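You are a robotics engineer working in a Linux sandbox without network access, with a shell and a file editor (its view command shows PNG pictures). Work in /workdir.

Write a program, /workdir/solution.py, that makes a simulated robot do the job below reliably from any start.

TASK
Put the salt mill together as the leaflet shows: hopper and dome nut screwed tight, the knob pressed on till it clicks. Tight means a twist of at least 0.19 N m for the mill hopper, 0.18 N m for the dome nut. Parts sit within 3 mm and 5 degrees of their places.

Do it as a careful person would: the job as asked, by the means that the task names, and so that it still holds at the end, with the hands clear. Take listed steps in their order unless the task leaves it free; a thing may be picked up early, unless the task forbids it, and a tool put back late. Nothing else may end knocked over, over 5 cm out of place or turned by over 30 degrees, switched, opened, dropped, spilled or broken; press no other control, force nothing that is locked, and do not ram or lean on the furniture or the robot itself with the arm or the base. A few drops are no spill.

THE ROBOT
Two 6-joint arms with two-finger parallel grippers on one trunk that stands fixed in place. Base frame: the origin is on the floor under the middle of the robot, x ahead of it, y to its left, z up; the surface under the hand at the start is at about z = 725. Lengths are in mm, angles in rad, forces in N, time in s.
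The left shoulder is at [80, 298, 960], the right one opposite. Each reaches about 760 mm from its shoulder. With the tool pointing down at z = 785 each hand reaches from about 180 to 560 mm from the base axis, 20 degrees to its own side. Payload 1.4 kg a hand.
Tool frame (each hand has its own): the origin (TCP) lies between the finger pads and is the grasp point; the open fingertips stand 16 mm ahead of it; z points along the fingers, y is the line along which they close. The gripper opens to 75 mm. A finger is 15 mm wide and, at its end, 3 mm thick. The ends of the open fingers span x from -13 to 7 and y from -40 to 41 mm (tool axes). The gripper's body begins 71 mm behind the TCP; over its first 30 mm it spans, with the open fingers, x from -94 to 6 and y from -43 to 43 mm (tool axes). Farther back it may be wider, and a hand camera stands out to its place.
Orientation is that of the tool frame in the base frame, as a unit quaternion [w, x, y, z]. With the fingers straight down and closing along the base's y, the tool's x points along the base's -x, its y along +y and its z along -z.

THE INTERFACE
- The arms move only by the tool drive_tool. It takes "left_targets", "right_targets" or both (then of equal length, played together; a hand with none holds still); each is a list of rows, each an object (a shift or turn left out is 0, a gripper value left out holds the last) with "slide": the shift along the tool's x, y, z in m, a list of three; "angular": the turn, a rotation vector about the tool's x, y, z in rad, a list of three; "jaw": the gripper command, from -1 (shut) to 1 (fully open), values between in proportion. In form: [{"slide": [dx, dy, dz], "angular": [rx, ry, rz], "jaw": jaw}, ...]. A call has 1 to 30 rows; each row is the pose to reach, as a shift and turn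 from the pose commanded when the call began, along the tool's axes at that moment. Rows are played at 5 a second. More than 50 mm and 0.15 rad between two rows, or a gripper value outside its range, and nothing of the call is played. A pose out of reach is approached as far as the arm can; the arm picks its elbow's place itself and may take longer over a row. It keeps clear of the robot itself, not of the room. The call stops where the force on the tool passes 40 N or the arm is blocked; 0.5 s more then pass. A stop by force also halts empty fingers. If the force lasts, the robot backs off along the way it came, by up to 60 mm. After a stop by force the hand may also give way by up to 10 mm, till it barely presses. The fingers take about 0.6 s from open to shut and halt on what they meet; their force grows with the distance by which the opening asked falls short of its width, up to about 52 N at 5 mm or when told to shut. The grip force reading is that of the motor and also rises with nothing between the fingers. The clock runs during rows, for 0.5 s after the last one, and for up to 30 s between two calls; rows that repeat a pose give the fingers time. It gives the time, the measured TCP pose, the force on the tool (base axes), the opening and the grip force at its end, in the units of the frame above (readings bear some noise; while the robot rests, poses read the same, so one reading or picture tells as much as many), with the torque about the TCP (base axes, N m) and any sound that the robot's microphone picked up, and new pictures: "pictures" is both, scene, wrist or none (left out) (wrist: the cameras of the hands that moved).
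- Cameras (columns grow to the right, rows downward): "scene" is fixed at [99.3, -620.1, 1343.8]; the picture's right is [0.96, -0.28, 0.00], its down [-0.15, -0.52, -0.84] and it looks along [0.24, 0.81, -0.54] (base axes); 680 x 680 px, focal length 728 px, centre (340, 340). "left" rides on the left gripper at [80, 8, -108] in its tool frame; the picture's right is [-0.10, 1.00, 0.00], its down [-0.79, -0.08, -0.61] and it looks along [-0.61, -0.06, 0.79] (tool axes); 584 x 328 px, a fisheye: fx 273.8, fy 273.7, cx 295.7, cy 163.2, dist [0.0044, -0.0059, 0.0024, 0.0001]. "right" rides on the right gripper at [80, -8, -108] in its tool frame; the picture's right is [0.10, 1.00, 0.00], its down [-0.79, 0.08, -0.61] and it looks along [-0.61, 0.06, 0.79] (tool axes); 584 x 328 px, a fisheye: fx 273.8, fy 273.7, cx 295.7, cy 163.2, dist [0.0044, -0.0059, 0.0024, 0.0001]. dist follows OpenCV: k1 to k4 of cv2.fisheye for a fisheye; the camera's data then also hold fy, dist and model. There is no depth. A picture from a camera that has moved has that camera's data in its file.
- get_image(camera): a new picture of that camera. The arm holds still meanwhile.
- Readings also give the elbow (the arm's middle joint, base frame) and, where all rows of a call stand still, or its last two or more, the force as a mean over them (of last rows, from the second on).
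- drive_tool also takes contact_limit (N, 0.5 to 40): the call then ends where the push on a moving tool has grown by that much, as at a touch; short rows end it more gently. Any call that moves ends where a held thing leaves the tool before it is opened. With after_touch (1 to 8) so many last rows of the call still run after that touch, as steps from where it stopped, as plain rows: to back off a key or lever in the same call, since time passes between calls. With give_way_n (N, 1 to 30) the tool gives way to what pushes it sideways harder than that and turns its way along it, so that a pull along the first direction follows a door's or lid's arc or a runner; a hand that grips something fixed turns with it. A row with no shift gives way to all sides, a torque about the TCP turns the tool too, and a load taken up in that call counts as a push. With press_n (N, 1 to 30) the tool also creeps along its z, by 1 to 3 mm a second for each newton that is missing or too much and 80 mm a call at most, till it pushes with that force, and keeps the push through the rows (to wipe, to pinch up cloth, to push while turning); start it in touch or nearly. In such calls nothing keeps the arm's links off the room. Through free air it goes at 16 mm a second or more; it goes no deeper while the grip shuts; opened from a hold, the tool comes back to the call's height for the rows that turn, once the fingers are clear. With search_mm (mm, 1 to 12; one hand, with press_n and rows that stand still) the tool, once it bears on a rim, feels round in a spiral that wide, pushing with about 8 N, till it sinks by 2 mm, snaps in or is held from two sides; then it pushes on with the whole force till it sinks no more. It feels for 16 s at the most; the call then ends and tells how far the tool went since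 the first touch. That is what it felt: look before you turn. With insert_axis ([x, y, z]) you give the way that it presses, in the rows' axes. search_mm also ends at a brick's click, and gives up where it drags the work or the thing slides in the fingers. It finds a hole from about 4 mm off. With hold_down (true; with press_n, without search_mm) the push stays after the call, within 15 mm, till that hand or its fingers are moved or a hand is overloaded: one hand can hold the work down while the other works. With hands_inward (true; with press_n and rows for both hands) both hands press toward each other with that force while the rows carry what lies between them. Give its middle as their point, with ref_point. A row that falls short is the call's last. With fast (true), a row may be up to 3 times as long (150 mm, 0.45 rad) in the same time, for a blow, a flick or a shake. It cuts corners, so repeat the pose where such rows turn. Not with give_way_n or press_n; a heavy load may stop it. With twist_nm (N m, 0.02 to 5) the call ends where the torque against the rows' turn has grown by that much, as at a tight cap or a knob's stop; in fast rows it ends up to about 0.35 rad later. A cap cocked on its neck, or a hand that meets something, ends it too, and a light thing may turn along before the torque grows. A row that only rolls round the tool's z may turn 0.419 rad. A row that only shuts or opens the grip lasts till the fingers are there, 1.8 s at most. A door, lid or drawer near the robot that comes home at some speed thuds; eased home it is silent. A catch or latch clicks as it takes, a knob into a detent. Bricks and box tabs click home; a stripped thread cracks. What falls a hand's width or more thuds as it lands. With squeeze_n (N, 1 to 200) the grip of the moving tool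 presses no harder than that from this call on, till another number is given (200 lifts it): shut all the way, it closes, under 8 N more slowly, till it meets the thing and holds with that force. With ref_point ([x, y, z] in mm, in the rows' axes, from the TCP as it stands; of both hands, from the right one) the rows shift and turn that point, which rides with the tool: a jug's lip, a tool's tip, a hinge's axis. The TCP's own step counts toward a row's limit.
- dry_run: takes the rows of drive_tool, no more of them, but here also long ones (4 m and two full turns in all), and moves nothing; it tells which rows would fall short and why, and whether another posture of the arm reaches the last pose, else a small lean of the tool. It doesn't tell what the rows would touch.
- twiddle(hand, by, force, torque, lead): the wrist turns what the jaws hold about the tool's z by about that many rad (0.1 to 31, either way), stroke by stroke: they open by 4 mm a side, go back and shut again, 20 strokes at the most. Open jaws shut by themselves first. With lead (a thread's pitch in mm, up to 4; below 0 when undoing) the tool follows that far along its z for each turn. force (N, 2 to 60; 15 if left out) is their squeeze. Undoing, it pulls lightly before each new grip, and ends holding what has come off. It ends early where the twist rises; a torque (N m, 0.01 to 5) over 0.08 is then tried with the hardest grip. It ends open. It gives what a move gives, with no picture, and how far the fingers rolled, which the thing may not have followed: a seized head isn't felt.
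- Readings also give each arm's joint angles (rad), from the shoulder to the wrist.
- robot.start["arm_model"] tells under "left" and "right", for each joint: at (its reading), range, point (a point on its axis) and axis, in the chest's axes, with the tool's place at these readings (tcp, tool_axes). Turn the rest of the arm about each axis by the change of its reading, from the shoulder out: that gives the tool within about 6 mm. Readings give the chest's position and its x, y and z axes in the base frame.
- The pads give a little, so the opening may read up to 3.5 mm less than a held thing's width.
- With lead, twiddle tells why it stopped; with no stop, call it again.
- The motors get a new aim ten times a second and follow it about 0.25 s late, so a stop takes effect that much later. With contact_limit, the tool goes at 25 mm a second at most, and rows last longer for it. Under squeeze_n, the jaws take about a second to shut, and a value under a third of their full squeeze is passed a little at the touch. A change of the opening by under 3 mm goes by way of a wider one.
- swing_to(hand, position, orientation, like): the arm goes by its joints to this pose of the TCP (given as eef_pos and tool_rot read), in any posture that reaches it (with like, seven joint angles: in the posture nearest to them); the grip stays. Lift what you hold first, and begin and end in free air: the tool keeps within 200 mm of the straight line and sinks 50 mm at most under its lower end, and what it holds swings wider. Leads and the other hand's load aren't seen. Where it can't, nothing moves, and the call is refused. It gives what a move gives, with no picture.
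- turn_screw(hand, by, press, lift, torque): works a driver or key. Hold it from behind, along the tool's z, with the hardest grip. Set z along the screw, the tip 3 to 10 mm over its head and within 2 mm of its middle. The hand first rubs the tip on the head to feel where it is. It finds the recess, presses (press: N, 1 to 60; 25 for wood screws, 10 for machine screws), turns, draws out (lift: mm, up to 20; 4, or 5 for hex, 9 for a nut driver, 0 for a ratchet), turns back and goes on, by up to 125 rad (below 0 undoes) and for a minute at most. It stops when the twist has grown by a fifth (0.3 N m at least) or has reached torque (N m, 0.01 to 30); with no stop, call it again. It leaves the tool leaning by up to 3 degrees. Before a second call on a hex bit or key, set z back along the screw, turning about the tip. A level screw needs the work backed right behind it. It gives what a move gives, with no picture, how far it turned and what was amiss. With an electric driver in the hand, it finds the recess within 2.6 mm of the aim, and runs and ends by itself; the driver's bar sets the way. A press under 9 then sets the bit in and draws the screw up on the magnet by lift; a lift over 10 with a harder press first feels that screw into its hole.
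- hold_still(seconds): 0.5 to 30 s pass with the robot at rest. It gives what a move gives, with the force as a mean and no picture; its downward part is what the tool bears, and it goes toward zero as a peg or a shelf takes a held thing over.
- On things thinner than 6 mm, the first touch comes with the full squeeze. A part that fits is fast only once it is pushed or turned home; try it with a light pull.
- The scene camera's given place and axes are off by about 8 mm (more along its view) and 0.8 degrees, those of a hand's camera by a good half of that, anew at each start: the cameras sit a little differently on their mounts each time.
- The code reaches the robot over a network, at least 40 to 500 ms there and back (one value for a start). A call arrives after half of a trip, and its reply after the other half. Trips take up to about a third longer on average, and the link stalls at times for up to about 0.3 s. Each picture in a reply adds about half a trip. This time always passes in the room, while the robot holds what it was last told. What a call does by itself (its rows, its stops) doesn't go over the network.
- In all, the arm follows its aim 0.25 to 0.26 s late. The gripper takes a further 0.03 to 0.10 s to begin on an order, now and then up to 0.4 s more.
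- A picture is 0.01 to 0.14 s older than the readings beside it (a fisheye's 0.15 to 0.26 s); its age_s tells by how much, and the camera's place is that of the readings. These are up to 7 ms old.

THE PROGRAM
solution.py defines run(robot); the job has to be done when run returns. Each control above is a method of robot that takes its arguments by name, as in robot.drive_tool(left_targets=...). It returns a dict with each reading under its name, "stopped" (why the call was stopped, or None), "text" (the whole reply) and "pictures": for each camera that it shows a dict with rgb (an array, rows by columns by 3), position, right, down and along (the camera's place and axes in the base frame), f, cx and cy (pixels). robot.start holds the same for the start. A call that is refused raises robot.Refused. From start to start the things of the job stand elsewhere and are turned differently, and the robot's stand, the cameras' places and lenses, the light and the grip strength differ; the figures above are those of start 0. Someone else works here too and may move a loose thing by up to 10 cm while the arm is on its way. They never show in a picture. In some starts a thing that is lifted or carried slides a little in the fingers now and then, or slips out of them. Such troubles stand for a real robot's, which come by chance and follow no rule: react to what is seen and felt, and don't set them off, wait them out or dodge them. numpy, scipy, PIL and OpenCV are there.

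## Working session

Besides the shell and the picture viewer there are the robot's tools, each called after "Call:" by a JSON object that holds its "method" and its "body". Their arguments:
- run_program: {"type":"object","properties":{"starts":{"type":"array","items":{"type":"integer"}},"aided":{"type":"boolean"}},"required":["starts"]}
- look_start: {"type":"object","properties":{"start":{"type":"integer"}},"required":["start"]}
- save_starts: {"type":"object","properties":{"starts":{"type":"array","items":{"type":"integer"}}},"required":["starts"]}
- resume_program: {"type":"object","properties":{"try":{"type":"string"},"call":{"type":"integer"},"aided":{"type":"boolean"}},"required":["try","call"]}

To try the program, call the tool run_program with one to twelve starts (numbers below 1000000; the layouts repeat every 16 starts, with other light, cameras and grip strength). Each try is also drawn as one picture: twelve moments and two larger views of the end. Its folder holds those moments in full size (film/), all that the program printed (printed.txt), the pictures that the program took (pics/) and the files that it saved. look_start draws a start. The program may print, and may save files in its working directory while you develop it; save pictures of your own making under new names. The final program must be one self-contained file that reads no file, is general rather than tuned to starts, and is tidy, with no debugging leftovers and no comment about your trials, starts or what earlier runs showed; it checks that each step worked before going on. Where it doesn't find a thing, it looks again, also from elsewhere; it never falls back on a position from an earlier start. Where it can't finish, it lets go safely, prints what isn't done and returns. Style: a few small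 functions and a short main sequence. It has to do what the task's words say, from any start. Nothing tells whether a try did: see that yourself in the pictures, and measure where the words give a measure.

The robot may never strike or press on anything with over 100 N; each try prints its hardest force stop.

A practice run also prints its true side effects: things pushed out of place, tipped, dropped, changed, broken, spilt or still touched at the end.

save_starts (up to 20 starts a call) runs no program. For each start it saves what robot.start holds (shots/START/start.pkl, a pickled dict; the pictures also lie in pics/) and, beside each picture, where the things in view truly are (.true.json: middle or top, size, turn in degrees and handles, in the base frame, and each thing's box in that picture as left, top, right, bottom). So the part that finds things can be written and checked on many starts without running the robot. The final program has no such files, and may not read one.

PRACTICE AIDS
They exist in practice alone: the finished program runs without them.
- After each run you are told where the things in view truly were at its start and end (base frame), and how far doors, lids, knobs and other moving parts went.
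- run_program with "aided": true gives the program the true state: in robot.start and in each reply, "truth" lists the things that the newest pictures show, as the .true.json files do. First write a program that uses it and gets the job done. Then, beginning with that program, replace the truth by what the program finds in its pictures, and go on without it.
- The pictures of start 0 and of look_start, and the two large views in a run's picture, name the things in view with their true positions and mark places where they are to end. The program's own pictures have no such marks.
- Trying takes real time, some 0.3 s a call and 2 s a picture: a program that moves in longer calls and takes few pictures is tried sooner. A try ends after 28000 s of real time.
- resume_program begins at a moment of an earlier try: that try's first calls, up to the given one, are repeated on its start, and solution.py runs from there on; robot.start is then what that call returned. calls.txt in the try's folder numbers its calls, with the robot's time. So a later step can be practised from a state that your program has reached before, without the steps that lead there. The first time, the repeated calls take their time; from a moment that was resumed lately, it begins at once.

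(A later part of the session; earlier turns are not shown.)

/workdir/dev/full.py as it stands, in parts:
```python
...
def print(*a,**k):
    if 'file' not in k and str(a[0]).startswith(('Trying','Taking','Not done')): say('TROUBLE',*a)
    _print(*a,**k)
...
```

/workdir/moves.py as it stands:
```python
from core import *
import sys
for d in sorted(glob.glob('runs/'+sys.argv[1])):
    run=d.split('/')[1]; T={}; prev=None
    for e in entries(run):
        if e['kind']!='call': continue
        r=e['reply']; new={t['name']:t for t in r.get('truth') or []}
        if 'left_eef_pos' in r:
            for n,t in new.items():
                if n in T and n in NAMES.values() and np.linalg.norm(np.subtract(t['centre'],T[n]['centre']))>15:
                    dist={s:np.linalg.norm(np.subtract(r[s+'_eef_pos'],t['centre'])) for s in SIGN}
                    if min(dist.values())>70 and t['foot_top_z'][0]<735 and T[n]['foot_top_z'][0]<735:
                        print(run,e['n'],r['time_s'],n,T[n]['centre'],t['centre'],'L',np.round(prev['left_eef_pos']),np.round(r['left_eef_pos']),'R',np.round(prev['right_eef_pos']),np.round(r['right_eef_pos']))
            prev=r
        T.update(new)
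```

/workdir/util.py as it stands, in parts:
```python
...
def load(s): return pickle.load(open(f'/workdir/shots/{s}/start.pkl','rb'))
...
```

```bash
cd /workdir; cat src/h_steps.py | sed -n 1,330p
```

```text
# ---------------------------------------------------------------- putting the mill together

# For each stacked part, heights of its foot over the base's: where it can catch on the way down, and where it sits.
Fit = namedtuple("Fit", "ledges seat")
FITS = {
    "burr ring": Fit((82,), 72),
    "spindle": Fit((82, 72), 62),
    "hopper": Fit((82.5,), 78),
    "lid": Fit((183, 171, 150, 127), 121),
    "collar": Fit((183, 171), 150),
    "crank": Fit((183, 171), 159),
    "dome nut": Fit((182.7,), 177),
    "knob": Fit((177,), 164),
}
HOVER = 4.5
SEARCH = [np.zeros(3)] * 3 + [radius * turn(2, radius + np.radians(angle))[0]
                              for radius in (0.7, 1.5, 1.0, 2.2) for angle in (0, 180, 60, 240, 120, 300)]

# Places for the camera that looks on: its distance, bearing and slope to the work, and its hand's heading and pitch.
VIEWPOINTS = list(product((185, 215, 250, 290), range(-110, 111, 15), (0.2, 0.45), (-42, -28, 28, 42), (15, 32, 50)))

# For each screwed part: the height at which the fingers turn it and their light squeeze, the degrees of a row when it runs free
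# and of a step when it is tightened, its turns, the share of the torque at which it bears, the degrees that make it tight
# when it turns with nearly the full torque, and its final seat.
Thread = namedtuple("Thread", "height squeeze row step turns snug further seat")
THREADS = {"hopper": Thread(114, 8, 6, 2, 2.3, 0.3, 18, 72), "dome nut": Thread(177, 13, 7.5, 4, 6.7, 0.45, 150, 171)}
TIGHT_AT_WRIST, TIGHT_AT_CRANK = 0.4, 0.25

DRAWER_HOME, DRAWER_REAR, ASKEW = frame((-5.6, 0, 11.5)), np.array([39.0, 0, 0]), -0.14
CORRIDOR = Shape(box((-175, -58), (-52, 52), (0, 100)), box((-240, -175), (-40, 40), (28, 100)))
ELBOW_ROOM = Shape(box((-95, 80), (-85, 85), (0, 100)))
MILL_WEIGHT, CRANK_LENGTH, CRANK_HEADING = 11.0, 70, -np.pi / 2


def is_tight(thread, shares):
    """Tells from the shares of the torque, step by step, if a part is tight."""
    return max(shares) >= 1 or thread.step * sum(share > 0.78 for share in shares) >= thread.further


class Assembly(Hands):
    """The steps of the leaflet."""

    def on_base(self, pose):
        return inverse(self.poses["base"]) @ pose

    def height_of(self, pose):
        return pose[2, 3] - self.poses["base"][2, 3]

    def swung(self, pose, angle):
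        """A pose turned about the mill's axis."""
        return self.poses["base"] @ upright((0, 0, 0), angle) @ self.on_base(pose)

    def watch(self, arm, hands, point):
        """Puts the other camera where it sees a point from the side, clear of arm with its hand at any of hands."""
        watcher, options = arm.other, []
        busy = np.vstack([balls_of(arm.frames(arm.joints_at(hand)), arm.opening + 16) for hand in hands])
        for away, bearing, rise, aside, pitch in VIEWPOINTS:
            pose = tool((0, 0, 0), bearing + aside, pitch)
            eye = point + turn(2, np.radians(bearing)) @ [-away, 0, away * rise]
            pose[:3, 3] = eye - apply(pose, camera_mount(watcher.side)[:3, 3])
            sight = (point - eye) @ (pose @ camera_mount(watcher.side))[:3, :3]
            across = abs(np.sin(np.radians(bearing - tool_angles(hands[0])[0])))
            if -0.45 < sight[1] / sight[2] < (0.25 if abs(aside) > 30 else 0.0):
                options.append((np.hypot(1, rise) * away / (across + 0.05), eye, pose))
        for _, eye, pose in sorted(options, key=lambda option: option[0]):
            if (slack(watcher.joints_at(pose)) > 0.12 and self.clearance(watcher, [pose], 0, self.things(), busy)[0] > 15
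                    and distance_to(hand_shapes(hands[0], arm.opening), np.linspace(eye, point, 20)[:-5]).min() > 0):
                if self.way_to(watcher, pose, watcher.opening):
                    self.travel(watcher, pose, 0)
                    return [watcher]
        return []

    def locate_mill(self, views):
        """Measures the mill in the first view that shows it, and brings the other views into line with that."""
        self.set_mill(self.poses["base"])
        steady = [name for name in self.built if name not in ("crank", "knob")]
        first = next((view for view, (shift, spin, least) in product(views, ((2, 0.015, 0.33), (5, 0.06, 0.22)))
                      if self.measure(steady, [view], shift, 0.7, spin=spin, along=self.built, least=least)), None)
        if not first:
            raise Trouble("the mill is not where it stood")
        mill = [(SHAPES[name], self.poses[name]) for name in steady]
        for view in views[views.index(first) + 1:]:
            motion, quality = fit(mill, [view], np.r_[2, 2, 2, 0, 0, 0], self.loads(), self.poses["base"][:3, 3])
            self.note("watcher", [], motion[:3, 3], quality, view.support)
            if quality > 0.2:
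                view.pose = inverse(motion) @ view.pose

    def set_crank(self, yaw):
        self.built["crank"] = upright(FITS["crank"].seat * UP, yaw)
        if "knob" in self.built:
            self.built["knob"] = self.built["crank"] @ frame((CRANK_LENGTH, 0, FITS["knob"].seat - FITS["crank"].seat))
        self.poses.update({name: self.poses["base"] @ self.built[name] for name in ("crank", "knob") if name in self.built})

    def locate_crank(self, views):
        """Finds the crank on the mill, beginning at the heading that it had; returns its heading from the base's."""
        names, before = [name for name in ("crank", "knob") if name in self.built], heading(self.built["crank"])
        for offset in sorted(np.radians(np.arange(-180, 180, 7.5)), key=abs):
            self.set_crank(before + offset)
            if self.measure(names, views, 0.7, 0.7, 0.012, 0.06, least=0.42 if offset else 0.35):
                self.built.update({name: self.on_base(self.poses[name]) for name in names})
                return heading(self.built["crank"])
        self.set_crank(before)
        raise Trouble("the crank is not seen on the mill")

    # The drawer and the base

    def insert_drawer(self):
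        """Slides the drawer half-way in, trying one side of the bay and then the other."""
        self.clear([(CORRIDOR, self.poses["base"])], ("base", "drawer"))
        base = self.poses["base"]
        arm, _ = self.fetch("drawer", [base @ frame((-62, 0, 0))], 45)
        rear = lambda x, y, z, yaw=0: base @ upright((x, y, z), yaw) @ frame(-DRAWER_REAR) @ inverse(arm.grip)
        self.travel(arm, rear(-70, 0, 50))
        for side in (-1, 1, -1, 1):
            arm.go(rear(-62, -3.5 * side, 22, ASKEW * side), 6)
            self.check_down(arm, 35)
            self.sight_in(arm, [arm])
            self.set_mill(base)
            arm.settle(rear(-54.5, -3.5 * side, 11.3, ASKEW * side), apply(arm.grip, DRAWER_REAR), 1.3, 2, 5)
            arm.dip(self.drawer_rear(arm)[2] - 9.5)
            self.check_down(arm, 19)
            if self.enter_bay(arm, rear, side):
                self.let_go(arm, 45)
                self.built["drawer"] = frame((self.on_base(self.poses["drawer"])[0, 3], 0, DRAWER_HOME[2, 3]))
                return
        raise Trouble("the drawer does not enter its bay")

    def drawer_rear(self, arm):
        return apply(self.on_base(arm.part), DRAWER_REAR)

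    def check_down(self, arm, height):
        self.note("down", ["drawer"], self.drawer_rear(arm))
        if self.drawer_rear(arm)[2] > height:
            arm.rise(30)
            raise Trouble("something is in the drawer's way")

    def enter_bay(self, arm, rear, side):
        """Held askew, the drawer enters with one corner, is pressed to that side and is guided by it. Tells if it went in."""
        askew, inward, depth = ASKEW * side, side * self.poses["base"][:3, 1], lambda: self.drawer_rear(arm)[0]
        level = np.clip(self.drawer_rear(arm)[2], 10.5, 14) + 0.8
        for height in (level, level - 2.5, level + 1.5):
            arm.go(rear(-36, -3.5 * side, height, askew), 2)
            self.note("rear", ["drawer"], side, self.drawer_rear(arm))
            if depth() > -45:
                break
        arm.go(rear(depth() - 0.5, 1.5 * side, level, askew), 1.5, force=2.5 * inward)
        self.note("rear", ["drawer"], side, self.drawer_rear(arm))
        arm.go(rear(-26, 0, level, 0.8 * askew), 2, force=1.5 * inward)
        self.note("rear", ["drawer"], side, self.drawer_rear(arm))
        for height in (level, level + 2):
            if -37 < depth() < -24:
                arm.go(rear(-16, 0, height), 2)
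                self.note("rear", ["drawer"], side, self.drawer_rear(arm))
        if depth() > -30:
            return True
        arm.go(rear(-64, 0, level), 5)
        return False

    def drawer_gaps(self, arm):
        """How far the drawer stands out, by sight: the likeliest gap, and the least one that also fits."""
        views = [self.look(arm)]
        self.set_mill(self.poses["base"])
        if not self.measure(["base"], views, 2, 0.5, spin=0.02, along=self.built):
            raise Trouble("the mill is not where it stood")
        found = []
        for gap in range(0, 73, 6):
            pose = self.poses["base"] @ DRAWER_HOME @ frame((-gap, 0, 0), turn(1, -0.05 * (gap > 40)))
            motion, quality = fit([(SHAPES["drawer"], pose)], views, np.r_[2, 0.5, 0.8, 0, 0.002 + gap / 2000, 0.01],
                                  self.things("drawer"), pose[:3, 3], pose[:3, :3])
            found.append((quality, DRAWER_HOME[0, 3] - self.on_base(motion @ pose)[0, 3]))
        best, likeliest = max(found)
        self.built["drawer"] = DRAWER_HOME @ frame((-likeliest, 0, 0))
        self.set_mill(self.poses["base"])
        self.note("drawer", ["drawer"], views, np.eye(4), best)
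        self.note("gap", ["drawer"], np.round(sorted(found)[-4:], 2) / [1, 100])
        if best < 0.35:
            raise Trouble("the drawer is not seen in its bay")
        return likeliest, min(gap for quality, gap in found if quality > best - 0.12)

    def shut_drawer(self):
        """Pushes the drawer with a fingertip on either side of its knob, till it is felt and seen to be home."""
        behind = lambda gap, up=0: (self.poses["base"] @ DRAWER_HOME @ tool((-48 - gap, 0, 20 + up), 0, 48 - 0.28 * max(gap, 0) - up / 4)
                                    @ frame(-FINGERTIP))
        gap, felt_home = DRAWER_HOME[0, 3] - self.built["drawer"][0, 3], self.built["drawer"] is DRAWER_HOME
        arm = max(self.arms.values(), key=lambda arm: slack(arm.joints_at(behind(0))))
        self.park(arm.other)
        for _ in range(4):
            self.travel(arm, behind(gap + 15, 42), 44)
            gap, least = self.drawer_gaps(arm)
            if felt_home and least < 4.5:
                self.built["drawer"] = DRAWER_HOME
                return self.set_mill(self.poses["base"])
            arm.go(behind(gap + 12), 10)
            arm.go(behind(5), 5)
            arm.go(behind(-3), 2, force=self.poses["base"][:3, 0] * 1.5)
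            stalled = (inverse(self.poses["base"]) @ (arm.pose - behind(0)) @ np.r_[FINGERTIP, 1])[:3]
            gap = max(0, -5.5 - stalled[0])
            felt_home = gap < 4 and np.abs(stalled).max() < 14
            self.note("pushed", ["drawer"], stalled)
            self.built["drawer"] = DRAWER_HOME @ frame((-gap, 0, 0))
            self.set_mill(self.poses["base"])
            arm.go(behind(gap + 16), 6)
        raise Trouble("the drawer does not go home")

    def draw_near(self):
        """Slides the base, with most of its weight on the hand, to where both arms can work above it."""
        start, options = self.poses["base"], []
        for x, y in product(min(self.origin[0] - 40, 455) - np.array([0, 15]), range(-30, 46, 15)):
            way = [upright(spot) for spot in np.linspace(start[:3, 3], (x, y, TABLE), 6)]
            zone = [(ELBOW_ROOM, pose) for pose in way[1:]]
            names = self.standing_in(zone, self.built)
            options.append((len(names) + 50 * ("spindle rest" in names) + abs(y - 15) / 30 + np.linalg.norm(way[-1] - start) / 100, zone))
        zone = min(options, key=lambda option: option[0])[1]
        self.clear(zone, [*self.built, "spindle rest", "spindle"])
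        goal = zone[-1][1]
        choice = self.choose("base", self.poses["base"], [goal])
        self.pick("base", choice)
        arm, hand, lead = choice.arm, choice.arm.pose, np.zeros(3)
        for share in (0.25, 0.5, 0.75, 1):
            arm.drive([arm.readings_at(hand) + arm.lead(arm.q, share * MILL_WEIGHT * UP)] * 2)
        for _ in range(3):
            arm.go(moved(goal, lead) @ inverse(arm.grip), 6, force=MILL_WEIGHT * UP)
            miss = (goal - arm.part)[:3, 3] * [1, 1, 0]
            self.note("slid", ["base"], miss, np.hypot(*arm.part[:2, 2]), arm.part[2, 3])
            lead = np.clip(lead + miss, -30, 30)
            if np.linalg.norm(miss) < 8:
                break
        rest = arm.readings_at(upright((*arm.part[:2, 3], TABLE), heading(arm.part)) @ inverse(arm.grip))
        arm.drive(list(np.linspace(arm.aim, rest, 9)[1:]) + [rest])
        self.let_go(arm, 45)
        self.locate_mill([self.look(arm)])
        if np.linalg.norm((self.poses["base"] - goal)[:3, 3]) > 25:
            raise Trouble("the base does not slide")

    # Stacking parts on the axis

    def place(self, name, height):
        """Where a part's foot is in line with its place, at a height over the base's foot."""
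        anchor = self.poses["base"] if "spindle" not in self.built or name == "hopper" else self.poses["spindle"]
        start = apply(self.poses["crank"], (CRANK_LENGTH, 0, 15)) if name == "knob" else anchor[:3, 3]
        return start + anchor[:3, 2] * (self.poses["base"][2, 3] + height - start[2])

    def sight_in(self, arm, eyes):
        """Measures the mill, its spindle and the held part in new pictures."""
        views = [self.look(eye) for eye in eyes]
        self.locate_mill(views)
        if arm.held == "knob":
            self.locate_crank(views)
        elif "hopper" in self.built:
            self.measure(["spindle"], views, 0.4, 0.3, 0.012 if "lid" in self.built else 0.004, along=list(self.built)[6:])
        if not grips(arm, arm.hold) or not self.measure_grip(arm, views):
            raise Trouble(f"the {arm.held} is not seen in the hand")

    def offer(self, name, yaws=ANY, sweep=(0,), leans=(0,)):
        """Fetches a part and holds it over its place; returns the arm, the hand's pose by height, and the arms that look on."""
        ledges, seat = FITS[name]
        over = 20 + max(self.height_of(self.poses[part]) + SHAPES[part].high[2] for part in self.built)
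        arm, goal = self.fetch(name, spun(upright(self.place(name, seat), heading(self.poses["base"])), yaws), over - seat,
                               [(ELBOW_ROOM, self.poses["base"])], sweep)
        hand = lambda height, yaw=sweep[0]: upright(self.place(name, height), heading(goal) + np.radians(yaw)) @ inverse(arm.grip)
        self.travel(arm, hand(over))
        hands = [tipped(hand(height, yaw), self.place(name, height), lean * arm.pose[:3, 1])
                 for height, yaw, lean in product((over, ledges[0], seat), sweep, leans)]
        eyes = [arm] + self.watch(arm, hands, self.place(name, ledges[0] - 10))
        self.note("offer", [name], [tool_angles(eye.pose) for eye in eyes], SIGN[arm.side])
        self.sight_in(arm, eyes)
        return arm, hand, eyes

    def ledge_under(self, arm):
        """The highest ledge that the held part has not passed, if there is one."""
        ledges, seat = FITS[arm.held]
        return next((ledge for ledge in ledges if self.height_of(arm.part) > ledge - min(4.3, 0.7 * (ledge - seat))), None)

    def pass_ledges(self, arm, hand, eyes, sweep=(0,)):
        """Lines the held part up over each ledge and dips it past; where it catches, it tries again a little aside or turned."""
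        tried = []
        while ledge := self.ledge_under(arm):
            count, k = tried.count(ledge), np.argmin([np.linalg.norm((hand(ledge, yaw) - arm.pose)[:3, :3]) for yaw in sweep])
            if count == len(SEARCH):
                raise Trouble(f"the {arm.held} catches on its way down")
            if self.height_of(arm.part) > ledge + 12:
                arm.go(hand(ledge + 9, sweep[k]), 6)
            elif count:
                arm.dip(-HOVER - 1)
            if count % 3 == 0 or ledge != tried[-1]:
                arm.settle(moved(hand(ledge, sweep[k]), SEARCH[count]), arm.grip[:3, 3], 1.5, 2.5, HOVER + 1, 4)
                self.sight_in(arm, eyes)
            arm.settle(moved(hand(ledge, sweep[k]), SEARCH[count]), arm.grip[:3, 3], gap=HOVER)
            self.note("over", [arm.held], ledge, SEARCH[count], ((arm.pose - hand(ledge)) @ arm.grip)[:3, 3])
            arm.dip(min(self.height_of(arm.part) - ledge + 7, 15))
            self.note("dipped", [arm.held, "spindle"], ((arm.pose - hand(ledge)) @ arm.grip)[:3, 3])
            if self.ledge_under(arm) == ledge == FITS[arm.held].ledges[-1] and len(sweep) > 1:
                arm.follow([hand(*stage) for stage in np.linspace((ledge - 4, sweep[k]), (ledge - 8, sweep[k - 1]), 13)[1:]])
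                self.note("again", [arm.held, "spindle"], ((arm.pose - hand(ledge)) @ arm.grip)[:3, 3])
            elif self.ledge_under(arm) == ledge:
                arm.dip(6)
                self.note("again", [arm.held, "spindle"], ((arm.pose - hand(ledge)) @ arm.grip)[:3, 3])
            tried.append(ledge)

    def lower(self, arm, seat):
        """Lowers the held part straight down to its seat."""
        hand, short = arm.pose, lambda: self.height_of(arm.part) - seat
        depth = short()
        for _ in range(4):
            before = short()
            arm.go(moved(hand, (max(before - 14, -3) - depth) * UP), 3)
            self.note("lowered", [arm.held], short(), (arm.pose - hand)[:2, 3])
            if short() < 1 or short() > before - 1:
                break

    def leave(self, arm, eyes):
        """Lets go of a part on the mill and makes sure that it sits there."""
        name = self.let_go(arm, 25)
        self.poses[name] = upright(self.place(name, FITS[name].seat), heading(self.poses[name]))
        views = [self.look(eye) for eye in eyes]
        self.locate_mill(views)
        if not self.measure([name], views, 1, 3, 0.05):
            del self.poses[name]
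            raise Trouble(f"the {name} has not stayed on the mill")
        self.note("height", [name], self.height_of(self.poses[name]))
        if self.height_of(self.poses[name]) > FITS[name].seat + 3.5:
            raise Trouble(f"the {name} does not sit")
        self.built[name] = upright(FITS[name].seat * UP, heading(self.on_base(self.poses[name])))

    def seated(self, arm, eyes):
        """Tells by sight if the held part is down."""
        ledges, seat = FITS[arm.held]
        self.sight_in(arm, eyes)
```

```bash
cd /workdir; cat src/h_steps.py | sed -n 330,560p; cat src/i_main.py; cat plan_test.py
```

```text
        self.sight_in(arm, eyes)
        if np.linalg.norm((arm.part[:3, 3] - self.place(arm.held, seat))[:2]) > 8:
            raise Trouble(f"the {arm.held} has gone down beside its place")
        return self.height_of(arm.part) < min(seat + 6, (seat + ledges[-1]) / 2)

    def stack(self, name, yaws=ANY, sweep=(0,)):
        """Puts a part on the mill's axis, with one of the headings yaws; one that must be turned to fit is swept to and fro."""
        arm, hand, eyes = self.offer(name, yaws, sweep)
        for _ in range(3):
            self.pass_ledges(arm, hand, eyes, sweep)
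            self.lower(arm, FITS[name].seat)
            if self.seated(arm, eyes):
                return self.leave(arm, eyes)
            arm.dip(-HOVER / 2)
        raise Trouble(f"the {name} does not go down")

    def insert_spindle(self):
        """The cone is tucked into the burr ring with its rim aslant, is righted there, and is rocked till its peg drops in."""
        arm, hand, eyes = self.offer("spindle", leans=(0, 0.2, -0.2))
        (rim, peg), seat = FITS["spindle"]
        for count in range(5):
            ahead = turn(2, np.radians(tool_angles(hand(rim))[0]) + np.pi * (count % 2))[:, 0]

            def aslant(height, lean, shift=0, bearing=0):
                pivot = self.place("spindle", height + rim - peg)
                return moved(tipped(hand(height), pivot, lean * turn(2, bearing) @ np.cross(UP, ahead)), shift * ahead)

            arm.go(aslant(rim + 22, 0.2), 6)
            arm.settle(aslant(rim, 0.2, -2.5), apply(arm.grip, (rim - peg) * UP), 2, 2.5, HOVER + 12, 5)
            self.sight_in(arm, eyes)
            arm.settle(aslant(rim, 0.2, -2.5), apply(arm.grip, (rim - peg) * UP), 0.7, 2, HOVER + 3)
            self.note("over", ["spindle"], rim, (inverse(self.poses["base"]) @ arm.part @ [0, 0, 10, 1])[:3], ahead)
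            arm.dip(self.height_of(arm.part) - rim + 5)
            self.note("dipped", ["spindle"], (inverse(self.poses["base"]) @ arm.part @ [0, 0, 10, 1])[:3])
            arm.follow([aslant(rim - 4 - step / 2, 0.2, step / 2 - 2) for step in range(7)], force=ahead - UP)
            self.note("slid", ["spindle"], (inverse(self.poses["base"]) @ arm.part @ [0, 0, 10, 1])[:3])
            arm.follow([aslant(rim - 7 - 5 * share, 0.2 * (1 - share), 1 - share) for share in np.linspace(0, 1, 12)], force=ahead / 2)
            self.note("righted", ["spindle"], (inverse(self.poses["base"]) @ arm.part @ [0, 0, 10, 1])[:3])
            if self.height_of(arm.part) < rim - 5:
                self.lower(arm, seat)
                if self.height_of(arm.part) > seat + 4:
                    arm.follow([aslant(peg - 6, 0.06, 0, bearing) for bearing in np.linspace(0, 12, 28)] + [hand(peg - 6)] * 2)
                    self.note("rocked", ["spindle"], (inverse(self.poses["base"]) @ arm.part @ [0, 0, 10, 1])[:3])
                    self.lower(arm, seat)
                if self.seated(arm, eyes):
                    return self.leave(arm, eyes)
            arm.rise(rim + 12 - self.height_of(arm.part), 3)
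        raise Trouble("the spindle does not go down")

    # Screwing

    def strokes(self, name, helper):
        """An arm, its poses round a part on the mill's axis by heading, and the first and last heading of a stroke."""
        options, offsets = [], np.arange(-70, 71, 5)
        on_axis = lambda rise: apply(self.poses["base"], (THREADS[name].height + rise) * UP)
        theirs = helper and balls_of(helper.frames(helper.joints), 0)
        for arm, pitch in product([arm for arm in self.arms.values() if arm is not helper], (15, 20, 25, 30)):
            hand = lambda yaw, rise=0, pitch=pitch: tool(on_axis(rise), yaw, pitch + rise / 5) @ frame(-FINGERTIP)
            ahead = np.degrees(np.arctan2(*(self.poses["base"][:3, 3] - shoulder(arm.side))[1::-1]))
            poses = [hand(ahead + offset) for offset in offsets]
            free = self.clearance(arm, poses, GRIPS[name].width + 16, self.things(name, "crank", "spindle"), theirs) > 0
            free &= [slack(arm.joints_at(pose)) > 0.05 for pose in poses]
            span = [np.abs(offsets)[~free & (sign * offsets >= 0)].min(initial=75) - 5 for sign in (-1, 1)]
            options.append((sum(span) - 2 * pitch - 99 * (min(span) < 10), arm, hand, ahead + span[1], ahead - span[0]))
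        _, arm, hand, first, last = max(options, key=lambda option: option[0])
        if first - last < 30:
            raise Trouble(f"there is no room to turn the {name}")
        return arm, hand, first, last

    def tighten(self, name, arm, start, span, tightness, shares):
        """Turns a part on in small steps with the hardest grip, and adds the share of the torque at each to shares."""
        arm.settle(start, FINGERTIP, 1.2, 2, tries=6)
        arm.jaws(0, squeeze_n=200)
        hand, thread, angle = arm.pose, THREADS[name], 0
        holds = grips(arm, GRIPS[name]) and (hand - start)[2, 3] > -4
        while holds and angle < span and not is_tight(thread, shares) and (angle < 6 * thread.step or shares[-1] > thread.snug):
            angle += thread.step
            arm.follow([self.swung(hand, np.radians(part - angle)) for part in (thread.step / 2, 0)], rest=0)
            shares.append(tightness(arm))
            self.note("torque", [name, "spindle", "base"], shares[-1], arm.twist())
        return angle

    def screw(self, name, tightness, helper=None):
        """Runs a part down its thread with light strokes, then tightens it. tightness gives the share of the torque wanted."""
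        thread, opening = THREADS[name], GRIPS[name].width + 16
        arm, hand, first, last = self.strokes(name, helper)
        self.note("strokes", [name], first, last, tool_angles(hand(0)), SIGN[arm.side])
        if not helper:
            self.park(arm.other)
        middle, span = (first + last) / 2, min(first - last, 25 * thread.step)
        arc = lambda start, end, step, rise: [hand(yaw, rise) for yaw in np.linspace(start, end, int(abs(end - start) / step) + 2)[1:]]
        self.travel(arm, hand(middle, 38), opening)
        self.locate_mill([self.look(arm)])
        arm.go(hand(middle), 6)
        turned, shares, firm = 0, [0], False
        while not is_tight(thread, shares) and turned < 360 * (thread.turns + 2):
            arm.follow(arc(tool_angles(arm.pose)[0], middle + span / 2 if firm else first, 7.5, 1), opening, rest=0)
            if firm:
                angle = self.tighten(name, arm, hand(middle + span / 2), span, tightness, shares)
                turned, firm = turned + max(angle, 15), not angle or shares[-1] > thread.snug
                self.ease(arm, opening)
                continue
            arm.settle(hand(first), FINGERTIP, 2.5, 3, tries=2)
            try:
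                arm.follow(arc(first, last, thread.row, 0), 0, -UP, 0, squeeze_n=thread.squeeze, twist_nm=0.2)
            except Trouble:
                firm = True
            turned += max(first - tool_angles(arm.pose)[0], 15)
            firm = firm or turned > 360 * thread.turns or (helper and tightness(arm) > thread.snug)
            self.note("stroke", [name, "spindle", "crank"], turned / 360, arm.opening, tightness(arm), (arm.pose - hand(last))[:3, 3])
        arm.follow(arc(tool_angles(arm.pose)[0], middle, 7.5, 1) + between(hand(middle), hand(middle, 38), 10), opening)
        if not is_tight(thread, shares):
            raise Trouble(f"the {name} does not get tight")
        self.check_screwed(name, arm)

    def check_screwed(self, name, arm):
        """Makes sure that a tight part has gone all the way down."""
        self.built[name] = frame(THREADS[name].seat * UP)
        views = [self.look(arm)]
        self.locate_mill(views)
        if self.measure([name], views, 0.6, 2, 0.01) and self.height_of(self.poses[name]) > THREADS[name].seat + 4:
            raise Trouble(f"the {name} is stuck above its seat")

    def screw_hopper(self):
        self.screw("hopper", lambda arm: arm.twist() / TIGHT_AT_WRIST)

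    def screw_nut(self):
        """The spindle would turn with the nut, so the right hand's shut fingers stand in the crank's way and feel the torque."""
        helper = self.arms["right"]
        stop = lambda back, up=0: self.poses["base"] @ tool((8, -55, 161 + up), 74, 79) @ frame(-FINGERTIP - (0, 0, back))
        self.park(helper.other)
        self.travel(helper, stop(36, 15), 0)
        self.locate_mill([self.look(helper)])
        helper.go(stop(36), 8)
        helper.go(stop(0), 5)
        helper.settle(stop(0), FINGERTIP, 1.5, 2, tries=4)
        helper.drive([helper.q] * 2)

        def tightness(arm):
            force = STIFFNESS[4] * (helper.aim - helper.q + FRICTION)[4] / (LINKS[6] + FINGERTIP)[2]
            return force * (CRANK_LENGTH - 8) / TIGHT_AT_CRANK + 1.4 * max(0, arm.twist() - TIGHT_AT_WRIST)

        self.screw("dome nut", tightness, helper)
        helper.go(stop(40) @ frame((0, 12, 0)), 6)
        self.set_crank(np.radians(-85))
        views = [self.look(helper.other)]
        self.locate_mill(views)
        self.locate_crank(views)

    # The knob

    def press_knob(self):
        """Sets the knob on the crank's pin and presses no harder than it needs to click."""
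        arm, hand, eyes = self.offer("knob")
        arm.heard = ""
        self.pass_ledges(arm, hand, eyes)
        self.lower(arm, FITS["knob"].seat)
        rest = arm.readings_at(arm.pose)
        for force in range(4, 29, 3):
            self.note("press", ["knob", "crank", "lid"], force, self.height_of(arm.part))
            if "snap" in arm.heard or "click" in arm.heard:
                self.built["knob"] = self.on_base(arm.part)
                return self.swing_crank(arm)
            if self.height_of(arm.part) < FITS["knob"].seat - 14:
                break
            lead = arm.lead(rest, -force * UP)
            arm.drive([rest + lead + np.clip(lead, -FRICTION, FRICTION)] * 2)
        raise Trouble("the knob does not click")

    def swing_crank(self, arm):
        """With the knob in the hand, brings the crank level and toward the heading that the leaflet shows; then lets go."""
        knob = self.on_base(arm.part)
        yaw = np.arctan2(knob[1, 3], knob[0, 3])
        angle = np.clip(wrap(CRANK_HEADING - yaw), -0.5, 0.5)
        self.set_crank(yaw)
        level = moved(arm.pose, (self.poses["knob"] - arm.part)[:3, 3])
        arm.follow([self.swung(level, part) for part in np.linspace(0, angle, int(abs(angle) / 0.04) + 2)])
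        arm.settle(self.swung(level, angle), arm.grip[:3, 3], 1.5, 2.5, tries=3)
        self.note("swung", ["knob", "crank", "spindle", "lid"], angle)
        self.let_go(arm, 40)
        self.set_crank(yaw + angle)

    def aim_crank(self):
        """Makes sure that the knob is on and that the crank points as in the leaflet."""
        for _ in range(9):
            miss = wrap(CRANK_HEADING - heading(self.built["crank"]))
            choice = self.choose("knob", self.poses["knob"], [self.swung(self.poses["knob"], np.clip(miss, -0.5, 0.5))])
            arm = min(self.arms.values(), key=lambda arm: np.linalg.norm((arm.pose - self.poses["knob"])[:3, 3]))
            if np.linalg.norm((arm.pose - self.poses["knob"])[:3, 3]) > 90 and choice.arm:
                arm = choice.arm
                self.park(arm.other)
                self.travel(arm, moved(self.poses["knob"] @ choice.grasp, 40 * UP), 50)
            views = [self.look(arm)]
            self.locate_mill(views)
            if abs(wrap(CRANK_HEADING - self.locate_crank(views))) < 0.055:
                return
            self.pick("knob", choice)
            self.swing_crank(choice.arm)
        raise Trouble("the crank does not point the right way")

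    # Trouble

    def free_hands(self):
        """Lets go of the mill, and stands a part that is still held on the table; the spindle, which cannot stand, is kept."""
        for arm in self.arms.values():
            arm.relax()
            if arm.held:
                arm.jaws(0)
                arm.held = arm.held if arm.opening > arm.hold.width / 4 else None
            if arm.held in self.built:
                self.let_go(arm, 40)
                self.set_mill(self.poses["base"])
            elif not arm.held and 5 < arm.opening < 70:
                self.ease(arm, arm.opening + 12)
                arm.rise(35)
        for arm in self.arms.values():
            part = arm.held and arm.part
            if arm.held and np.linalg.norm((part - self.poses["base"])[:2, 3]) < 20:
                arm.rise(max(0, 25 + 175 * ("spindle" in self.built) - self.height_of(part)), 3)
            if arm.held not in (None, "spindle"):
                self.park(arm.other)
                spots = self.free_spots(arm.held, part, [(ELBOW_ROOM, self.poses["base"]), (CORRIDOR, self.poses["base"])])
                self.put_down(arm, self.handiest(arm, sum(spots, [])))


# ---------------------------------------------------------------- the job

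TRIES = 5
STEPS = (
    ("find the parts", Assembly.survey),
    ("put the drawer in", Assembly.insert_drawer),
    ("push the drawer home", Assembly.shut_drawer),
    ("draw the base within reach", Assembly.draw_near),
    ("put the burr ring in", lambda job: job.stack("burr ring")),
    ("put the spindle in", Assembly.insert_spindle),
    ("put the hopper on", lambda job: job.stack("hopper")),
    ("screw the hopper tight", Assembly.screw_hopper),
    ("put the lid on", lambda job: job.stack("lid")),
    ("put the collar on", lambda job: job.stack("collar")),
    ("put the crank on", lambda job: job.stack("crank", range(-30, 121, 15), (24, 0, -24))),
    ("put the dome nut on", lambda job: job.stack("dome nut")),
    ("screw the dome nut tight", Assembly.screw_nut),
    ("press the knob on", Assembly.press_knob),
    ("point the crank as the leaflet shows", Assembly.aim_crank),
    ("see that the drawer has stayed home", Assembly.shut_drawer),
)


def attempt(robot, job, label, step):
    """Tries a step; after trouble it frees the hands, looks the table over and tries again. Tells if it was done."""
    for count in range(TRIES):
        try:
            job.mishaps = count
            if count and step is not Assembly.survey:
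                job.free_hands()
                job.search()
            step(job)
            return True
        except (Trouble, robot.Refused) as trouble:
            print(f"Trying to {label}: {trouble}")
    return False


def withdraw(robot, job):
    """Puts down what is held and takes both hands away from the work."""
    try:
        if any(arm.held for arm in job.arms.values()):
            job.free_hands()
        for arm in job.arms.values():
            job.park(arm)
    except (Trouble, robot.Refused) as trouble:
        print(f"Taking the hands away: {trouble}")


def run(robot):
    job, to_do = Assembly(robot), list(STEPS)
    while to_do and attempt(robot, job, *to_do[0]):
        to_do.pop(0)
    withdraw(robot, job)
    print("Not done: " + "; ".join(label for label, _ in to_do) if to_do else "The mill is put together.")
"all steps on true layouts against an ideal arm with no vision: planner feasibility"
import sys,json,pickle,os,glob,time,numpy as np
src=''.join(open(f).read() for f in sorted(glob.glob('/workdir/src/*.py'))); G={'__name__':'sol'}; exec(compile(src,'src','exec'),G); globals().update({k:v for k,v in G.items() if k[0]!='_'})
NAMES={'base':'salt mill base','drawer':'mill drawer','burr ring':'burr ring','spindle':'mill spindle','spindle rest':'spindle rest','hopper':'mill hopper','lid':'hopper lid','collar':'thrust collar','crank':'mill crank','dome nut':'dome nut','knob':'crank knob'}
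def layout(s):
    T={}
    for f in glob.glob(f'/workdir/shots/{s}/pics/*.true.json'):
        X=json.load(open(f)); X=X['things'] if isinstance(X,dict) and 'things' in X else X
        T.update({t['name']:t for t in X})
    for run in glob.glob(f'/workdir/runs/0*_start*/ck_51.pkl'):
        if int(run.split('start')[1].split('/')[0])%16==s: T={**pickle.load(open(run,'rb'))['truth'],**T}
    out={}
    for n,k in NAMES.items():
        if k not in T: continue
        t=T[k]; yaw=np.radians(t['yaw']+(90 if n in('base','drawer') else 0))*(n in YAWS)
        out[n]=upright([*t['centre'][:2],t['foot_top_z'][0]],yaw)@frame({'drawer':(12.5,0,0),'crank':(-32.5,0,0)}.get(n,(0,0,0)))
    if 'spindle' not in out and 'spindle rest' in out: out['spindle']=upright(out['spindle rest'][:3,3]+6*UP)
    return out
class Fake:
    Refused=RuntimeError
    def __init__(s):
        s.q={k:joints_for(k,mirrored(k,300,350,1020,0,10,0)) for k in SIGN}; s.aim=dict(s.q); s.op={k:75 for k in SIGN}; s.t=0; s.n=0; s.start=s.reply()
    def reply(s):
        r=dict(time_s=s.t,text='',stopped=None); s.n+=1
        for k,q in s.q.items():
            P=chain(k,q)[6]; r.update({k+'_eef_pos':P[:3,3].tolist(),k+'_tool_rot':np.roll(Rotation.from_matrix(P[:3,:3]).as_quat(),1),k+'_joint angles':np.insert(q,2,0),k+'_grip_width':s.op[k]})
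        return r
    def drive_tool(s,**kw):
        for k in s.q:
            P=chain(k,s.aim[k])[6]
            for w in kw.get(k+'_targets',[]):
                s.aim[k]=joints_for(k,P@frame(np.array(w['slide'])*1000,rot(w['angular']))); s.q[k]=s.aim[k]-np.clip(s.aim[k]-s.q[k],-FRICTION,FRICTION); s.t+=0.2
                if 'jaw' in w: s.op[k]=(w['jaw']+1)*37.5 or WIDTH[0]
        s.t+=0.9; return s.reply()
    def swing_to(s,hand,**kw): s.aim[hand]=s.q[hand].copy(); s.t+=1; return s.reply()
WIDTH=[0]; LOG=[]; CNT=[0]
class V: support=0
def look(self,arm): v=V(); v.side=arm.side; v.hand=v.pose=arm.pose; return v
_pick,_strokes,_aside,_watch,_read=Hands.pick,Assembly.strokes,Hands.set_aside,Assembly.watch,Arm.read
def pick(self,name,c):
    if c.arm: WIDTH[0]=c.grip.width-1; LOG.append('%s:%s%.0f'%(name[:4],c.arm.side[0],c.cost))
    return _pick(self,name,c)
def strokes(self,name,h):
    WIDTH[0]=GRIPS[name].width-1; r=_strokes(self,name,h); LOG.append('arc%.0f'%(r[2]-r[3])); return r
def aside(self,name,*a,**k): LOG.append('ASIDE'); return _aside(self,name,*a,**k)
def watch(self,*a):
    r=_watch(self,*a)
    if not r: LOG.append('NOWATCH')
    return r
def twist(self): CNT[0]+=1; return 0.2 if CNT[0]%10<8 else 1.2
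def read(self,reply):
    _read(self,reply)
    if self.held=='knob' and self.pose[2,3]<915: self.heard+='snap'
Hands.pick,Assembly.strokes,Hands.set_aside,Assembly.watch,Arm.twist,Arm.read=pick,strokes,aside,watch,twist,read
Bench.look=look; Bench.measure=lambda *a,**k:True; Bench.measure_grip=lambda *a,**k:True; G['fit']=lambda *a,**k:(np.eye(4),0.5); Bench.note=lambda *a:None
Bench.check_loose=lambda *a:None
Bench.search=lambda self:self.set_mill(self.poses['base'])
Assembly.drawer_gaps=lambda self,arm:(0,0)
_way=Bench.way_to; CARRY=[]
def way(self,arm,*a):
    w=_way(self,arm,*a)
    if w and arm.held:
        f=(np.array(w)@arm.grip)[:,:3,3]; CARRY.append('%s z%.0f e%.0f'%(arm.held[:4],f[:,2].max()-TABLE,f[:,0].min()-self.origin[0]+232))
    return w
Bench.way_to=way
def test(s,seed=None,upto=99):
    LOG.clear(); robot=Fake(); b=Assembly(robot); b.poses=layout(s); b.origin=b.poses['base'][:2,3].copy(); b.room.append((SURROUNDINGS,frame((*b.origin,TABLE)))); t=time.time()
    miss=[n for n in NAMES if n not in b.poses]
    if seed is not None:
        rng=np.random.default_rng(seed); b.poses={n:moved(p,np.r_[rng.normal(size=2)*[5,5],0]*0+np.r_[np.random.default_rng(seed).normal(size=2)*8,0]) for n,p in b.poses.items()}; b.origin=b.poses['base'][:2,3].copy(); b.room[1]=(SURROUNDINGS,frame((*b.origin,TABLE)))
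    for label,step in STEPS[1:upto]:
        if not attempt(robot,b,label,step): LOG.append('FAILED '+label); break
    if os.environ.get('CARRY'): print('    ',', '.join(CARRY))
    CARRY.clear(); print(s,miss or '',' '.join(LOG),'| %d calls %.0fs cpu %.0f'%(robot.n,robot.t,time.time()-t),flush=True)
if __name__=='__main__':
    for s in eval(sys.argv[1]): test(s,*map(eval,sys.argv[2:]))
```

```bash
cd /workdir; sed -n 1,135p src/c_shapes.py; cat final.sh mk.sh; cat dev/full.py
```

```text
# ---------------------------------------------------------------- shapes

def pairs(curve):
    return np.stack([curve[:-1], curve[1:]], 1)


class Lathe:
    """A solid of revolution; its profile runs from the foot outward and up, as (radius, height)."""

    def __init__(self, profile, pose=np.eye(4), sharp=0.6):
        self.profile, self.pose, self.sharp = np.array(profile, float), pose, sharp
        (_, low), (radius, high) = self.profile.min(0), self.profile.max(0)
        self.corners = apply(pose, list(product((-radius, radius), (-radius, radius), (low, high))))
        self.corner = np.array([0, low - 40])
        width, height = ((self.profile.max(0) + 40 - self.corner) * 4).astype(int)
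        inside = np.zeros((height, width), np.uint8)
        cv2.fillPoly(inside, [np.round((self.profile - self.corner) * 4).astype(np.int32)], 1)
        self.field = (cv2.distanceTransform(1 - inside, cv2.DIST_L2, 5) - cv2.distanceTransform(inside, cv2.DIST_L2, 5)).T / 4

    def distance(self, points):
        local = apply(inverse(self.pose), points)
        cell = (np.stack([np.hypot(local[..., 0], local[..., 1]), local[..., 2]], -1) - self.corner) * 4 + 0.5
        near = np.clip(cell, 0, np.array(self.field.shape) - 1)
        return self.field[near[..., 0].astype(int), near[..., 1].astype(int)] + np.abs(cell - near).max(-1) / 4

    def edges(self, eye, step):
        """Short lines, as pairs of points, that show as edges from the eye: sharp rims and the outline."""
        eye, lines = apply(inverse(self.pose), eye), [np.zeros((0, 2, 3))]
        spokes = lambda angle, at: np.stack(np.broadcast_arrays(at[0] * np.cos(angle), at[0] * np.sin(angle), at[1]), -1)
        grazing = lambda at, way: at[0] * way[1] + (eye[2] - at[1]) * way[0]
        bearing, away = np.arctan2(eye[1], eye[0]), np.hypot(*eye[:2]) + 1e-6
        ends = np.roll(self.profile, -1, 0)
        ways = unit(ends - self.profile)
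        for start, end, way, before in zip(self.profile, ends, ways, np.roll(ways, 1, 0)):
            if start[0] > 0:
                angles = np.linspace(0, 2 * np.pi, int(6.3 * start[0] / step) + 6)
                facing = [away * np.cos(angles[1:] - angles[1] / 2) * w[1] > grazing(start, w) for w in (way, before)]
                lines.append(pairs(spokes(bearing + angles, start))[(facing[0] != facing[1]) | (way @ before < self.sharp)])
            if way[1] > 0.1:
                at = np.linspace(start, end, int(np.linalg.norm(end - start) / step) + 2).T
                side = grazing(at, way) / (away * way[1])
                if np.abs(side).max() < 1:
                    lines += [pairs(spokes(bearing + sign * np.arccos(side), at)) for sign in (-1, 1)]
        return apply(self.pose, np.vstack(lines))


class Hull:
    """A convex solid given by its corners."""

    def __init__(self, corners):
        self.corners = np.array(corners, float)
        hull = ConvexHull(self.corners)
        self.planes = np.unique(hull.equations.round(6), axis=0)
        self.lines = {tuple(sorted(np.delete(corner, k))) for face, corner in enumerate(hull.simplices) for k in range(3)
                      if hull.equations[face, :3] @ hull.equations[hull.neighbors[face, k], :3] < 0.9}

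    def distance(self, points):
        return (points @ self.planes[:, :3].T + self.planes[:, 3]).max(-1)

    def edges(self, eye, step):
        ends = [self.corners[list(line)] for line in self.lines]
        return np.vstack([pairs(np.linspace(a, b, int(np.linalg.norm(b - a) / step) + 2)) for a, b in ends])


def box(xs, ys, zs):
    return Hull(list(product(xs, ys, zs)))


def ring(inner, outer, low, high, pose=np.eye(4)):
    return Lathe([(inner, low), (outer, low), (outer, high), (inner, high)], pose)


def bevelled(radius, low, high, bevel):
    return [(radius - bevel, low), (radius, low + bevel), (radius, high - bevel), (radius - bevel, high)]


def dome(radius, low, high):
    return [(radius * np.cos(a), low + (high - low) * np.sin(a)) for a in np.linspace(0, np.pi / 2, 7)[:-1]] + [(0, high)]


class Shape:
    """Several solids. tint is the log of red and of blue over green, compared with the table's."""

    def __init__(self, *solids, tint=None):
        self.solids, self.tint = solids, tint
        corners = np.vstack([solid.corners for solid in solids])
        self.low, self.high = corners.min(0), corners.max(0)
        self.middle, self.half = (self.low + self.high) / 2, (self.high - self.low) / 2
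        scattered = np.random.default_rng(0).uniform(self.low, self.high, (3000, 3))
        self.inside = scattered[self.distance(scattered, 1) < -0.5][:120]

    def distance(self, points, reach):
        nearest = (np.abs(points - self.middle) - self.half).max(-1)
        near = nearest < reach
        if near.any():
            nearest[near] = np.min([solid.distance(points[near]) for solid in self.solids], 0)
        return nearest


def distance_to(things, points, reach=1):
    """Distance of points from the nearest of things (pairs of shape and pose); it is exact within reach."""
    nearest = np.full(np.shape(points)[:-1], 999.0)
    for shape, pose in things:
        nearest = np.minimum(nearest, shape.distance(apply(inverse(pose), points), reach))
    return nearest


# Each part has its origin in the middle of its foot; the base's bay and the drawer's front face -x.
SHAPES = {
    "base": Shape(box((-57.2, 57.2), (-57.2, 57.2), (0, 11.3)), box((-44.6, 44.6), (29.4, 44.6), (11.3, 51)),
                  box((-44.6, 44.6), (-44.6, -29.4), (11.3, 51)), box((35, 44.6), (-29.4, 29.4), (11.3, 51)),
                  box((-44.6, 44.6), (-44.6, 44.6), (51, 65.5)), box((-49.6, 49.6), (-49.6, 49.6), (65.5, 71.3)),
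                  Lathe([(18.2, 71.3), (24, 71.3), (24, 80.4), (22.7, 81.7), (19.5, 81.7), (18.2, 80.4)], sharp=0.8)),
    "hopper": Shape(Lathe([(25.1, 0), *bevelled(28.8, 0, 54.7, 1.2), (25.1, 54.7)]), tint=(0.39, -0.35)),
    "drawer": Shape(box((-39, 39), (23, 28), (0, 36)), box((-39, 39), (-28, -23), (0, 36)), box((34, 39), (-23, 23), (0, 36)),
                    box((-39, 34), (-23, 23), (0, 4)), box((-45, -39), (-35, 35), (0, 42)),
                    Lathe([(0, 0), (2.5, 0), (2.5, 9), (8, 10), (8, 16), (5, 19), (0, 19)], frame((-45, 0, 21), turn(1, -np.pi / 2)))),
    "lid": Shape(Lathe([(6.8, 0), (24.3, 0), (24.3, 5), *bevelled(28.8, 5, 9, 0.6), (13, 9), (13, 22.9), (12.4, 23.5), (6.8, 23.5)]),
                 tint=(-0.26, 0.35)),
    "burr ring": Shape(ring(12.4, 17.7, 0, 19.5), tint=(-0.18, 0.24)),
    "collar": Shape(Lathe([(5, 0), *bevelled(16.7, 0, 9, 0.8), (5, 9)]), tint=(0.66, 0.32)),
    "crank": Shape(ring(4.4, 12.2, 0, 10), box((11, 77.5), (-6, 6), (0, 5)), ring(0, 3.2, 5, 20, frame((70, 0, 0))), tint=(-0.21, 0.39)),
    "spindle rest": Shape(box((-30, 30), (-30, 30), (0, 15.5)), tint=(-0.08, 0.05)),
    "spindle": Shape(Lathe([(0, 0), (2.5, 0), (2.5, 10), (11.5, 10), (6, 26), (6, 87.5), (4.4, 87.5),
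                            (4.4, 108.5), (2.9, 108.8), (2.9, 120.6), (0, 120.6)])),
    "dome nut": Shape(Lathe([(0, 0), (12.3, 0), (13.1, 0.8)] + dome(13.1, 10, 20)), tint=(0.02, -0.45)),
    "knob": Shape(Lathe([(0, 0), (10.6, 0), (13, 9), (14.5, 17)] + dome(14.8, 22, 34)), tint=(-0.07, 0.0)),
}
FINGER = [(x, y, z) for z, xs, ys in ((16, (-3, 7), (0, 2)), (-55, (-70, 7), (0, 26))) for x in xs for y in ys]
FINGERS = {sign: Shape(Hull(np.array(FINGER) * [1, sign, 1])) for sign in (-1, 1)}
PALM = Shape(box((-94, 7), (-70, 70), (-110, -52)), box((-75, -13), (-31, 31), (-195, -110)))


#!/bin/bash
# builds the final program: the sources without the development notes
cd /workdir; cat src/*.py | grep -v -e '^ *self\.note(' -e 'view\.support' > solution.py; python3 -m py_compile solution.py && python3 lint.py solution.py; wc -l solution.py
#!/bin/bash
# usage: mk.sh dev/X.py minutes
cd /workdir; cat src/*.py dev/rec.py "$1" > solution.py; echo "UNTIL=$(( $(date +%s) + 60*${2:-60} ))" >> solution.py; python3 -m py_compile solution.py
_print=print
def print(*a,**k):
    if 'file' not in k and str(a[0]).startswith(('Trying','Taking','Not done')): say('TROUBLE',*a)
    _print(*a,**k)
def main(robot):
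    b,k=restore(robot)
    for i in range(k,len(STEPS)):
        ok=attempt(robot,b,*STEPS[i])
        if i==0:
            for n,p in b.poses.items(): say(n,p[:3,3],'%.0f'%np.degrees(heading(p)),tr(n))
        if not ok: print('Not done: '+STEPS[i][0]); break
        checkpoint(b,STEPS[i][0],i+1)
    else: print('ALL DONE')
    withdraw(robot,b)
```

```bash
cd /workdir; mkdir -p old/v028; cp src/*.py old/v028/; ./py moves.py '02[4-8]_*' | awk '{print $2,$3,$4}' | sort | uniq -c | sort -rn | head -30; cat > t.py <<'E'
import json,glob,numpy as np
from collections import defaultdict
D=defaultdict(list)
for s in range(16):
    T={}
    for f in glob.glob(f'/workdir/shots/{s}/pics/*.true.json'):
        X=json.load(open(f)); X=X['things'] if isinstance(X,dict) and 'things' in X else X
        for t in X: T[t['name'],tuple(np.round(t['centre']))]=t
    b=[t for t in T.values() if t['name']=='salt mill base']
    if not b: continue
    o=np.array(b[0]['centre'][:2])
    for (n,_),t in T.items(): D[n].append((s,*(np.array(t['centre'][:2])-o).round(),*t.get('size',[0,0,0])))
for n,v in D.items():
    v=np.array(v); print(n,len(v),v[:,1:].min(0),v[:,1:].max(0))
E
./py t.py
```

```text
      1 91 243.1 mill
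      1 70 159.1 mill
      1 67 147.5 mill
      1 66 154.5 mill
      1 66 153.2 mill
      1 53 153.8 mill
      1 52 126.5 crank
      1 388 709.2 dome
      1 204 393.9 mill
      1 165 309.9 salt
      1 160 302.5 salt
      1 137 257.7 burr
      1 134 288.6 mill
      1 103 209.9 hopper
mill drawer 16 [-163.    1.   70.  103.   42.] [-82. 210.  70. 103.  42.]
burr ring 16 [-71.  96.  36.  36.  20.] [ 63. 159.  36.  36.  20.]
mill spindle 16 [-94. 146.  24.  24. 121.] [ 25. 235.  24.  24. 121.]
hopper lid 16 [-206. -233.   58.   58.   24.] [20. 86. 58. 58. 24.]
thrust collar 16 [-195. -257.   34.   34.    9.] [39.  2. 34. 34.  9.]
mill crank 16 [-134. -219.   90.   25.   20.] [11. 40. 90. 25. 20.]
mill hopper 16 [-203.  -82.   58.   58.   55.] [-77. 294.  58.  58.  55.]
dome nut 16 [-204. -230.   26.   26.   20.] [ 59. 204.  26.  26.  20.]
crank knob 16 [-189. -253.   29.   29.   34.] [55. 54. 29. 29. 34.]
ale bottle 60 [-85. 335.  60.  60. 206.] [ 20. 435.  60.  60. 206.]
spindle rest 13 [-64. 149.  60.  60.  16.] [ 25. 235.  60.  60.  16.]
handle end cap 16 [-170.  390.   30.   30.   19.] [-170.  390.   30.   30.   19.]
salt mill base 16 [  0.   0. 116. 116.  82.] [  0.   0. 116. 116.  82.]
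caddy base 3 [-35. 610. 200. 190.  22.] [-35. 610. 200. 190.  22.]
leaflet 1 [167. -26. 460. 160. 209.] [167. -26. 460. 160. 209.]
linen tray 1 [  98. -492.  238.  584.   45.] [  98. -492.  238.  584.   45.]
```

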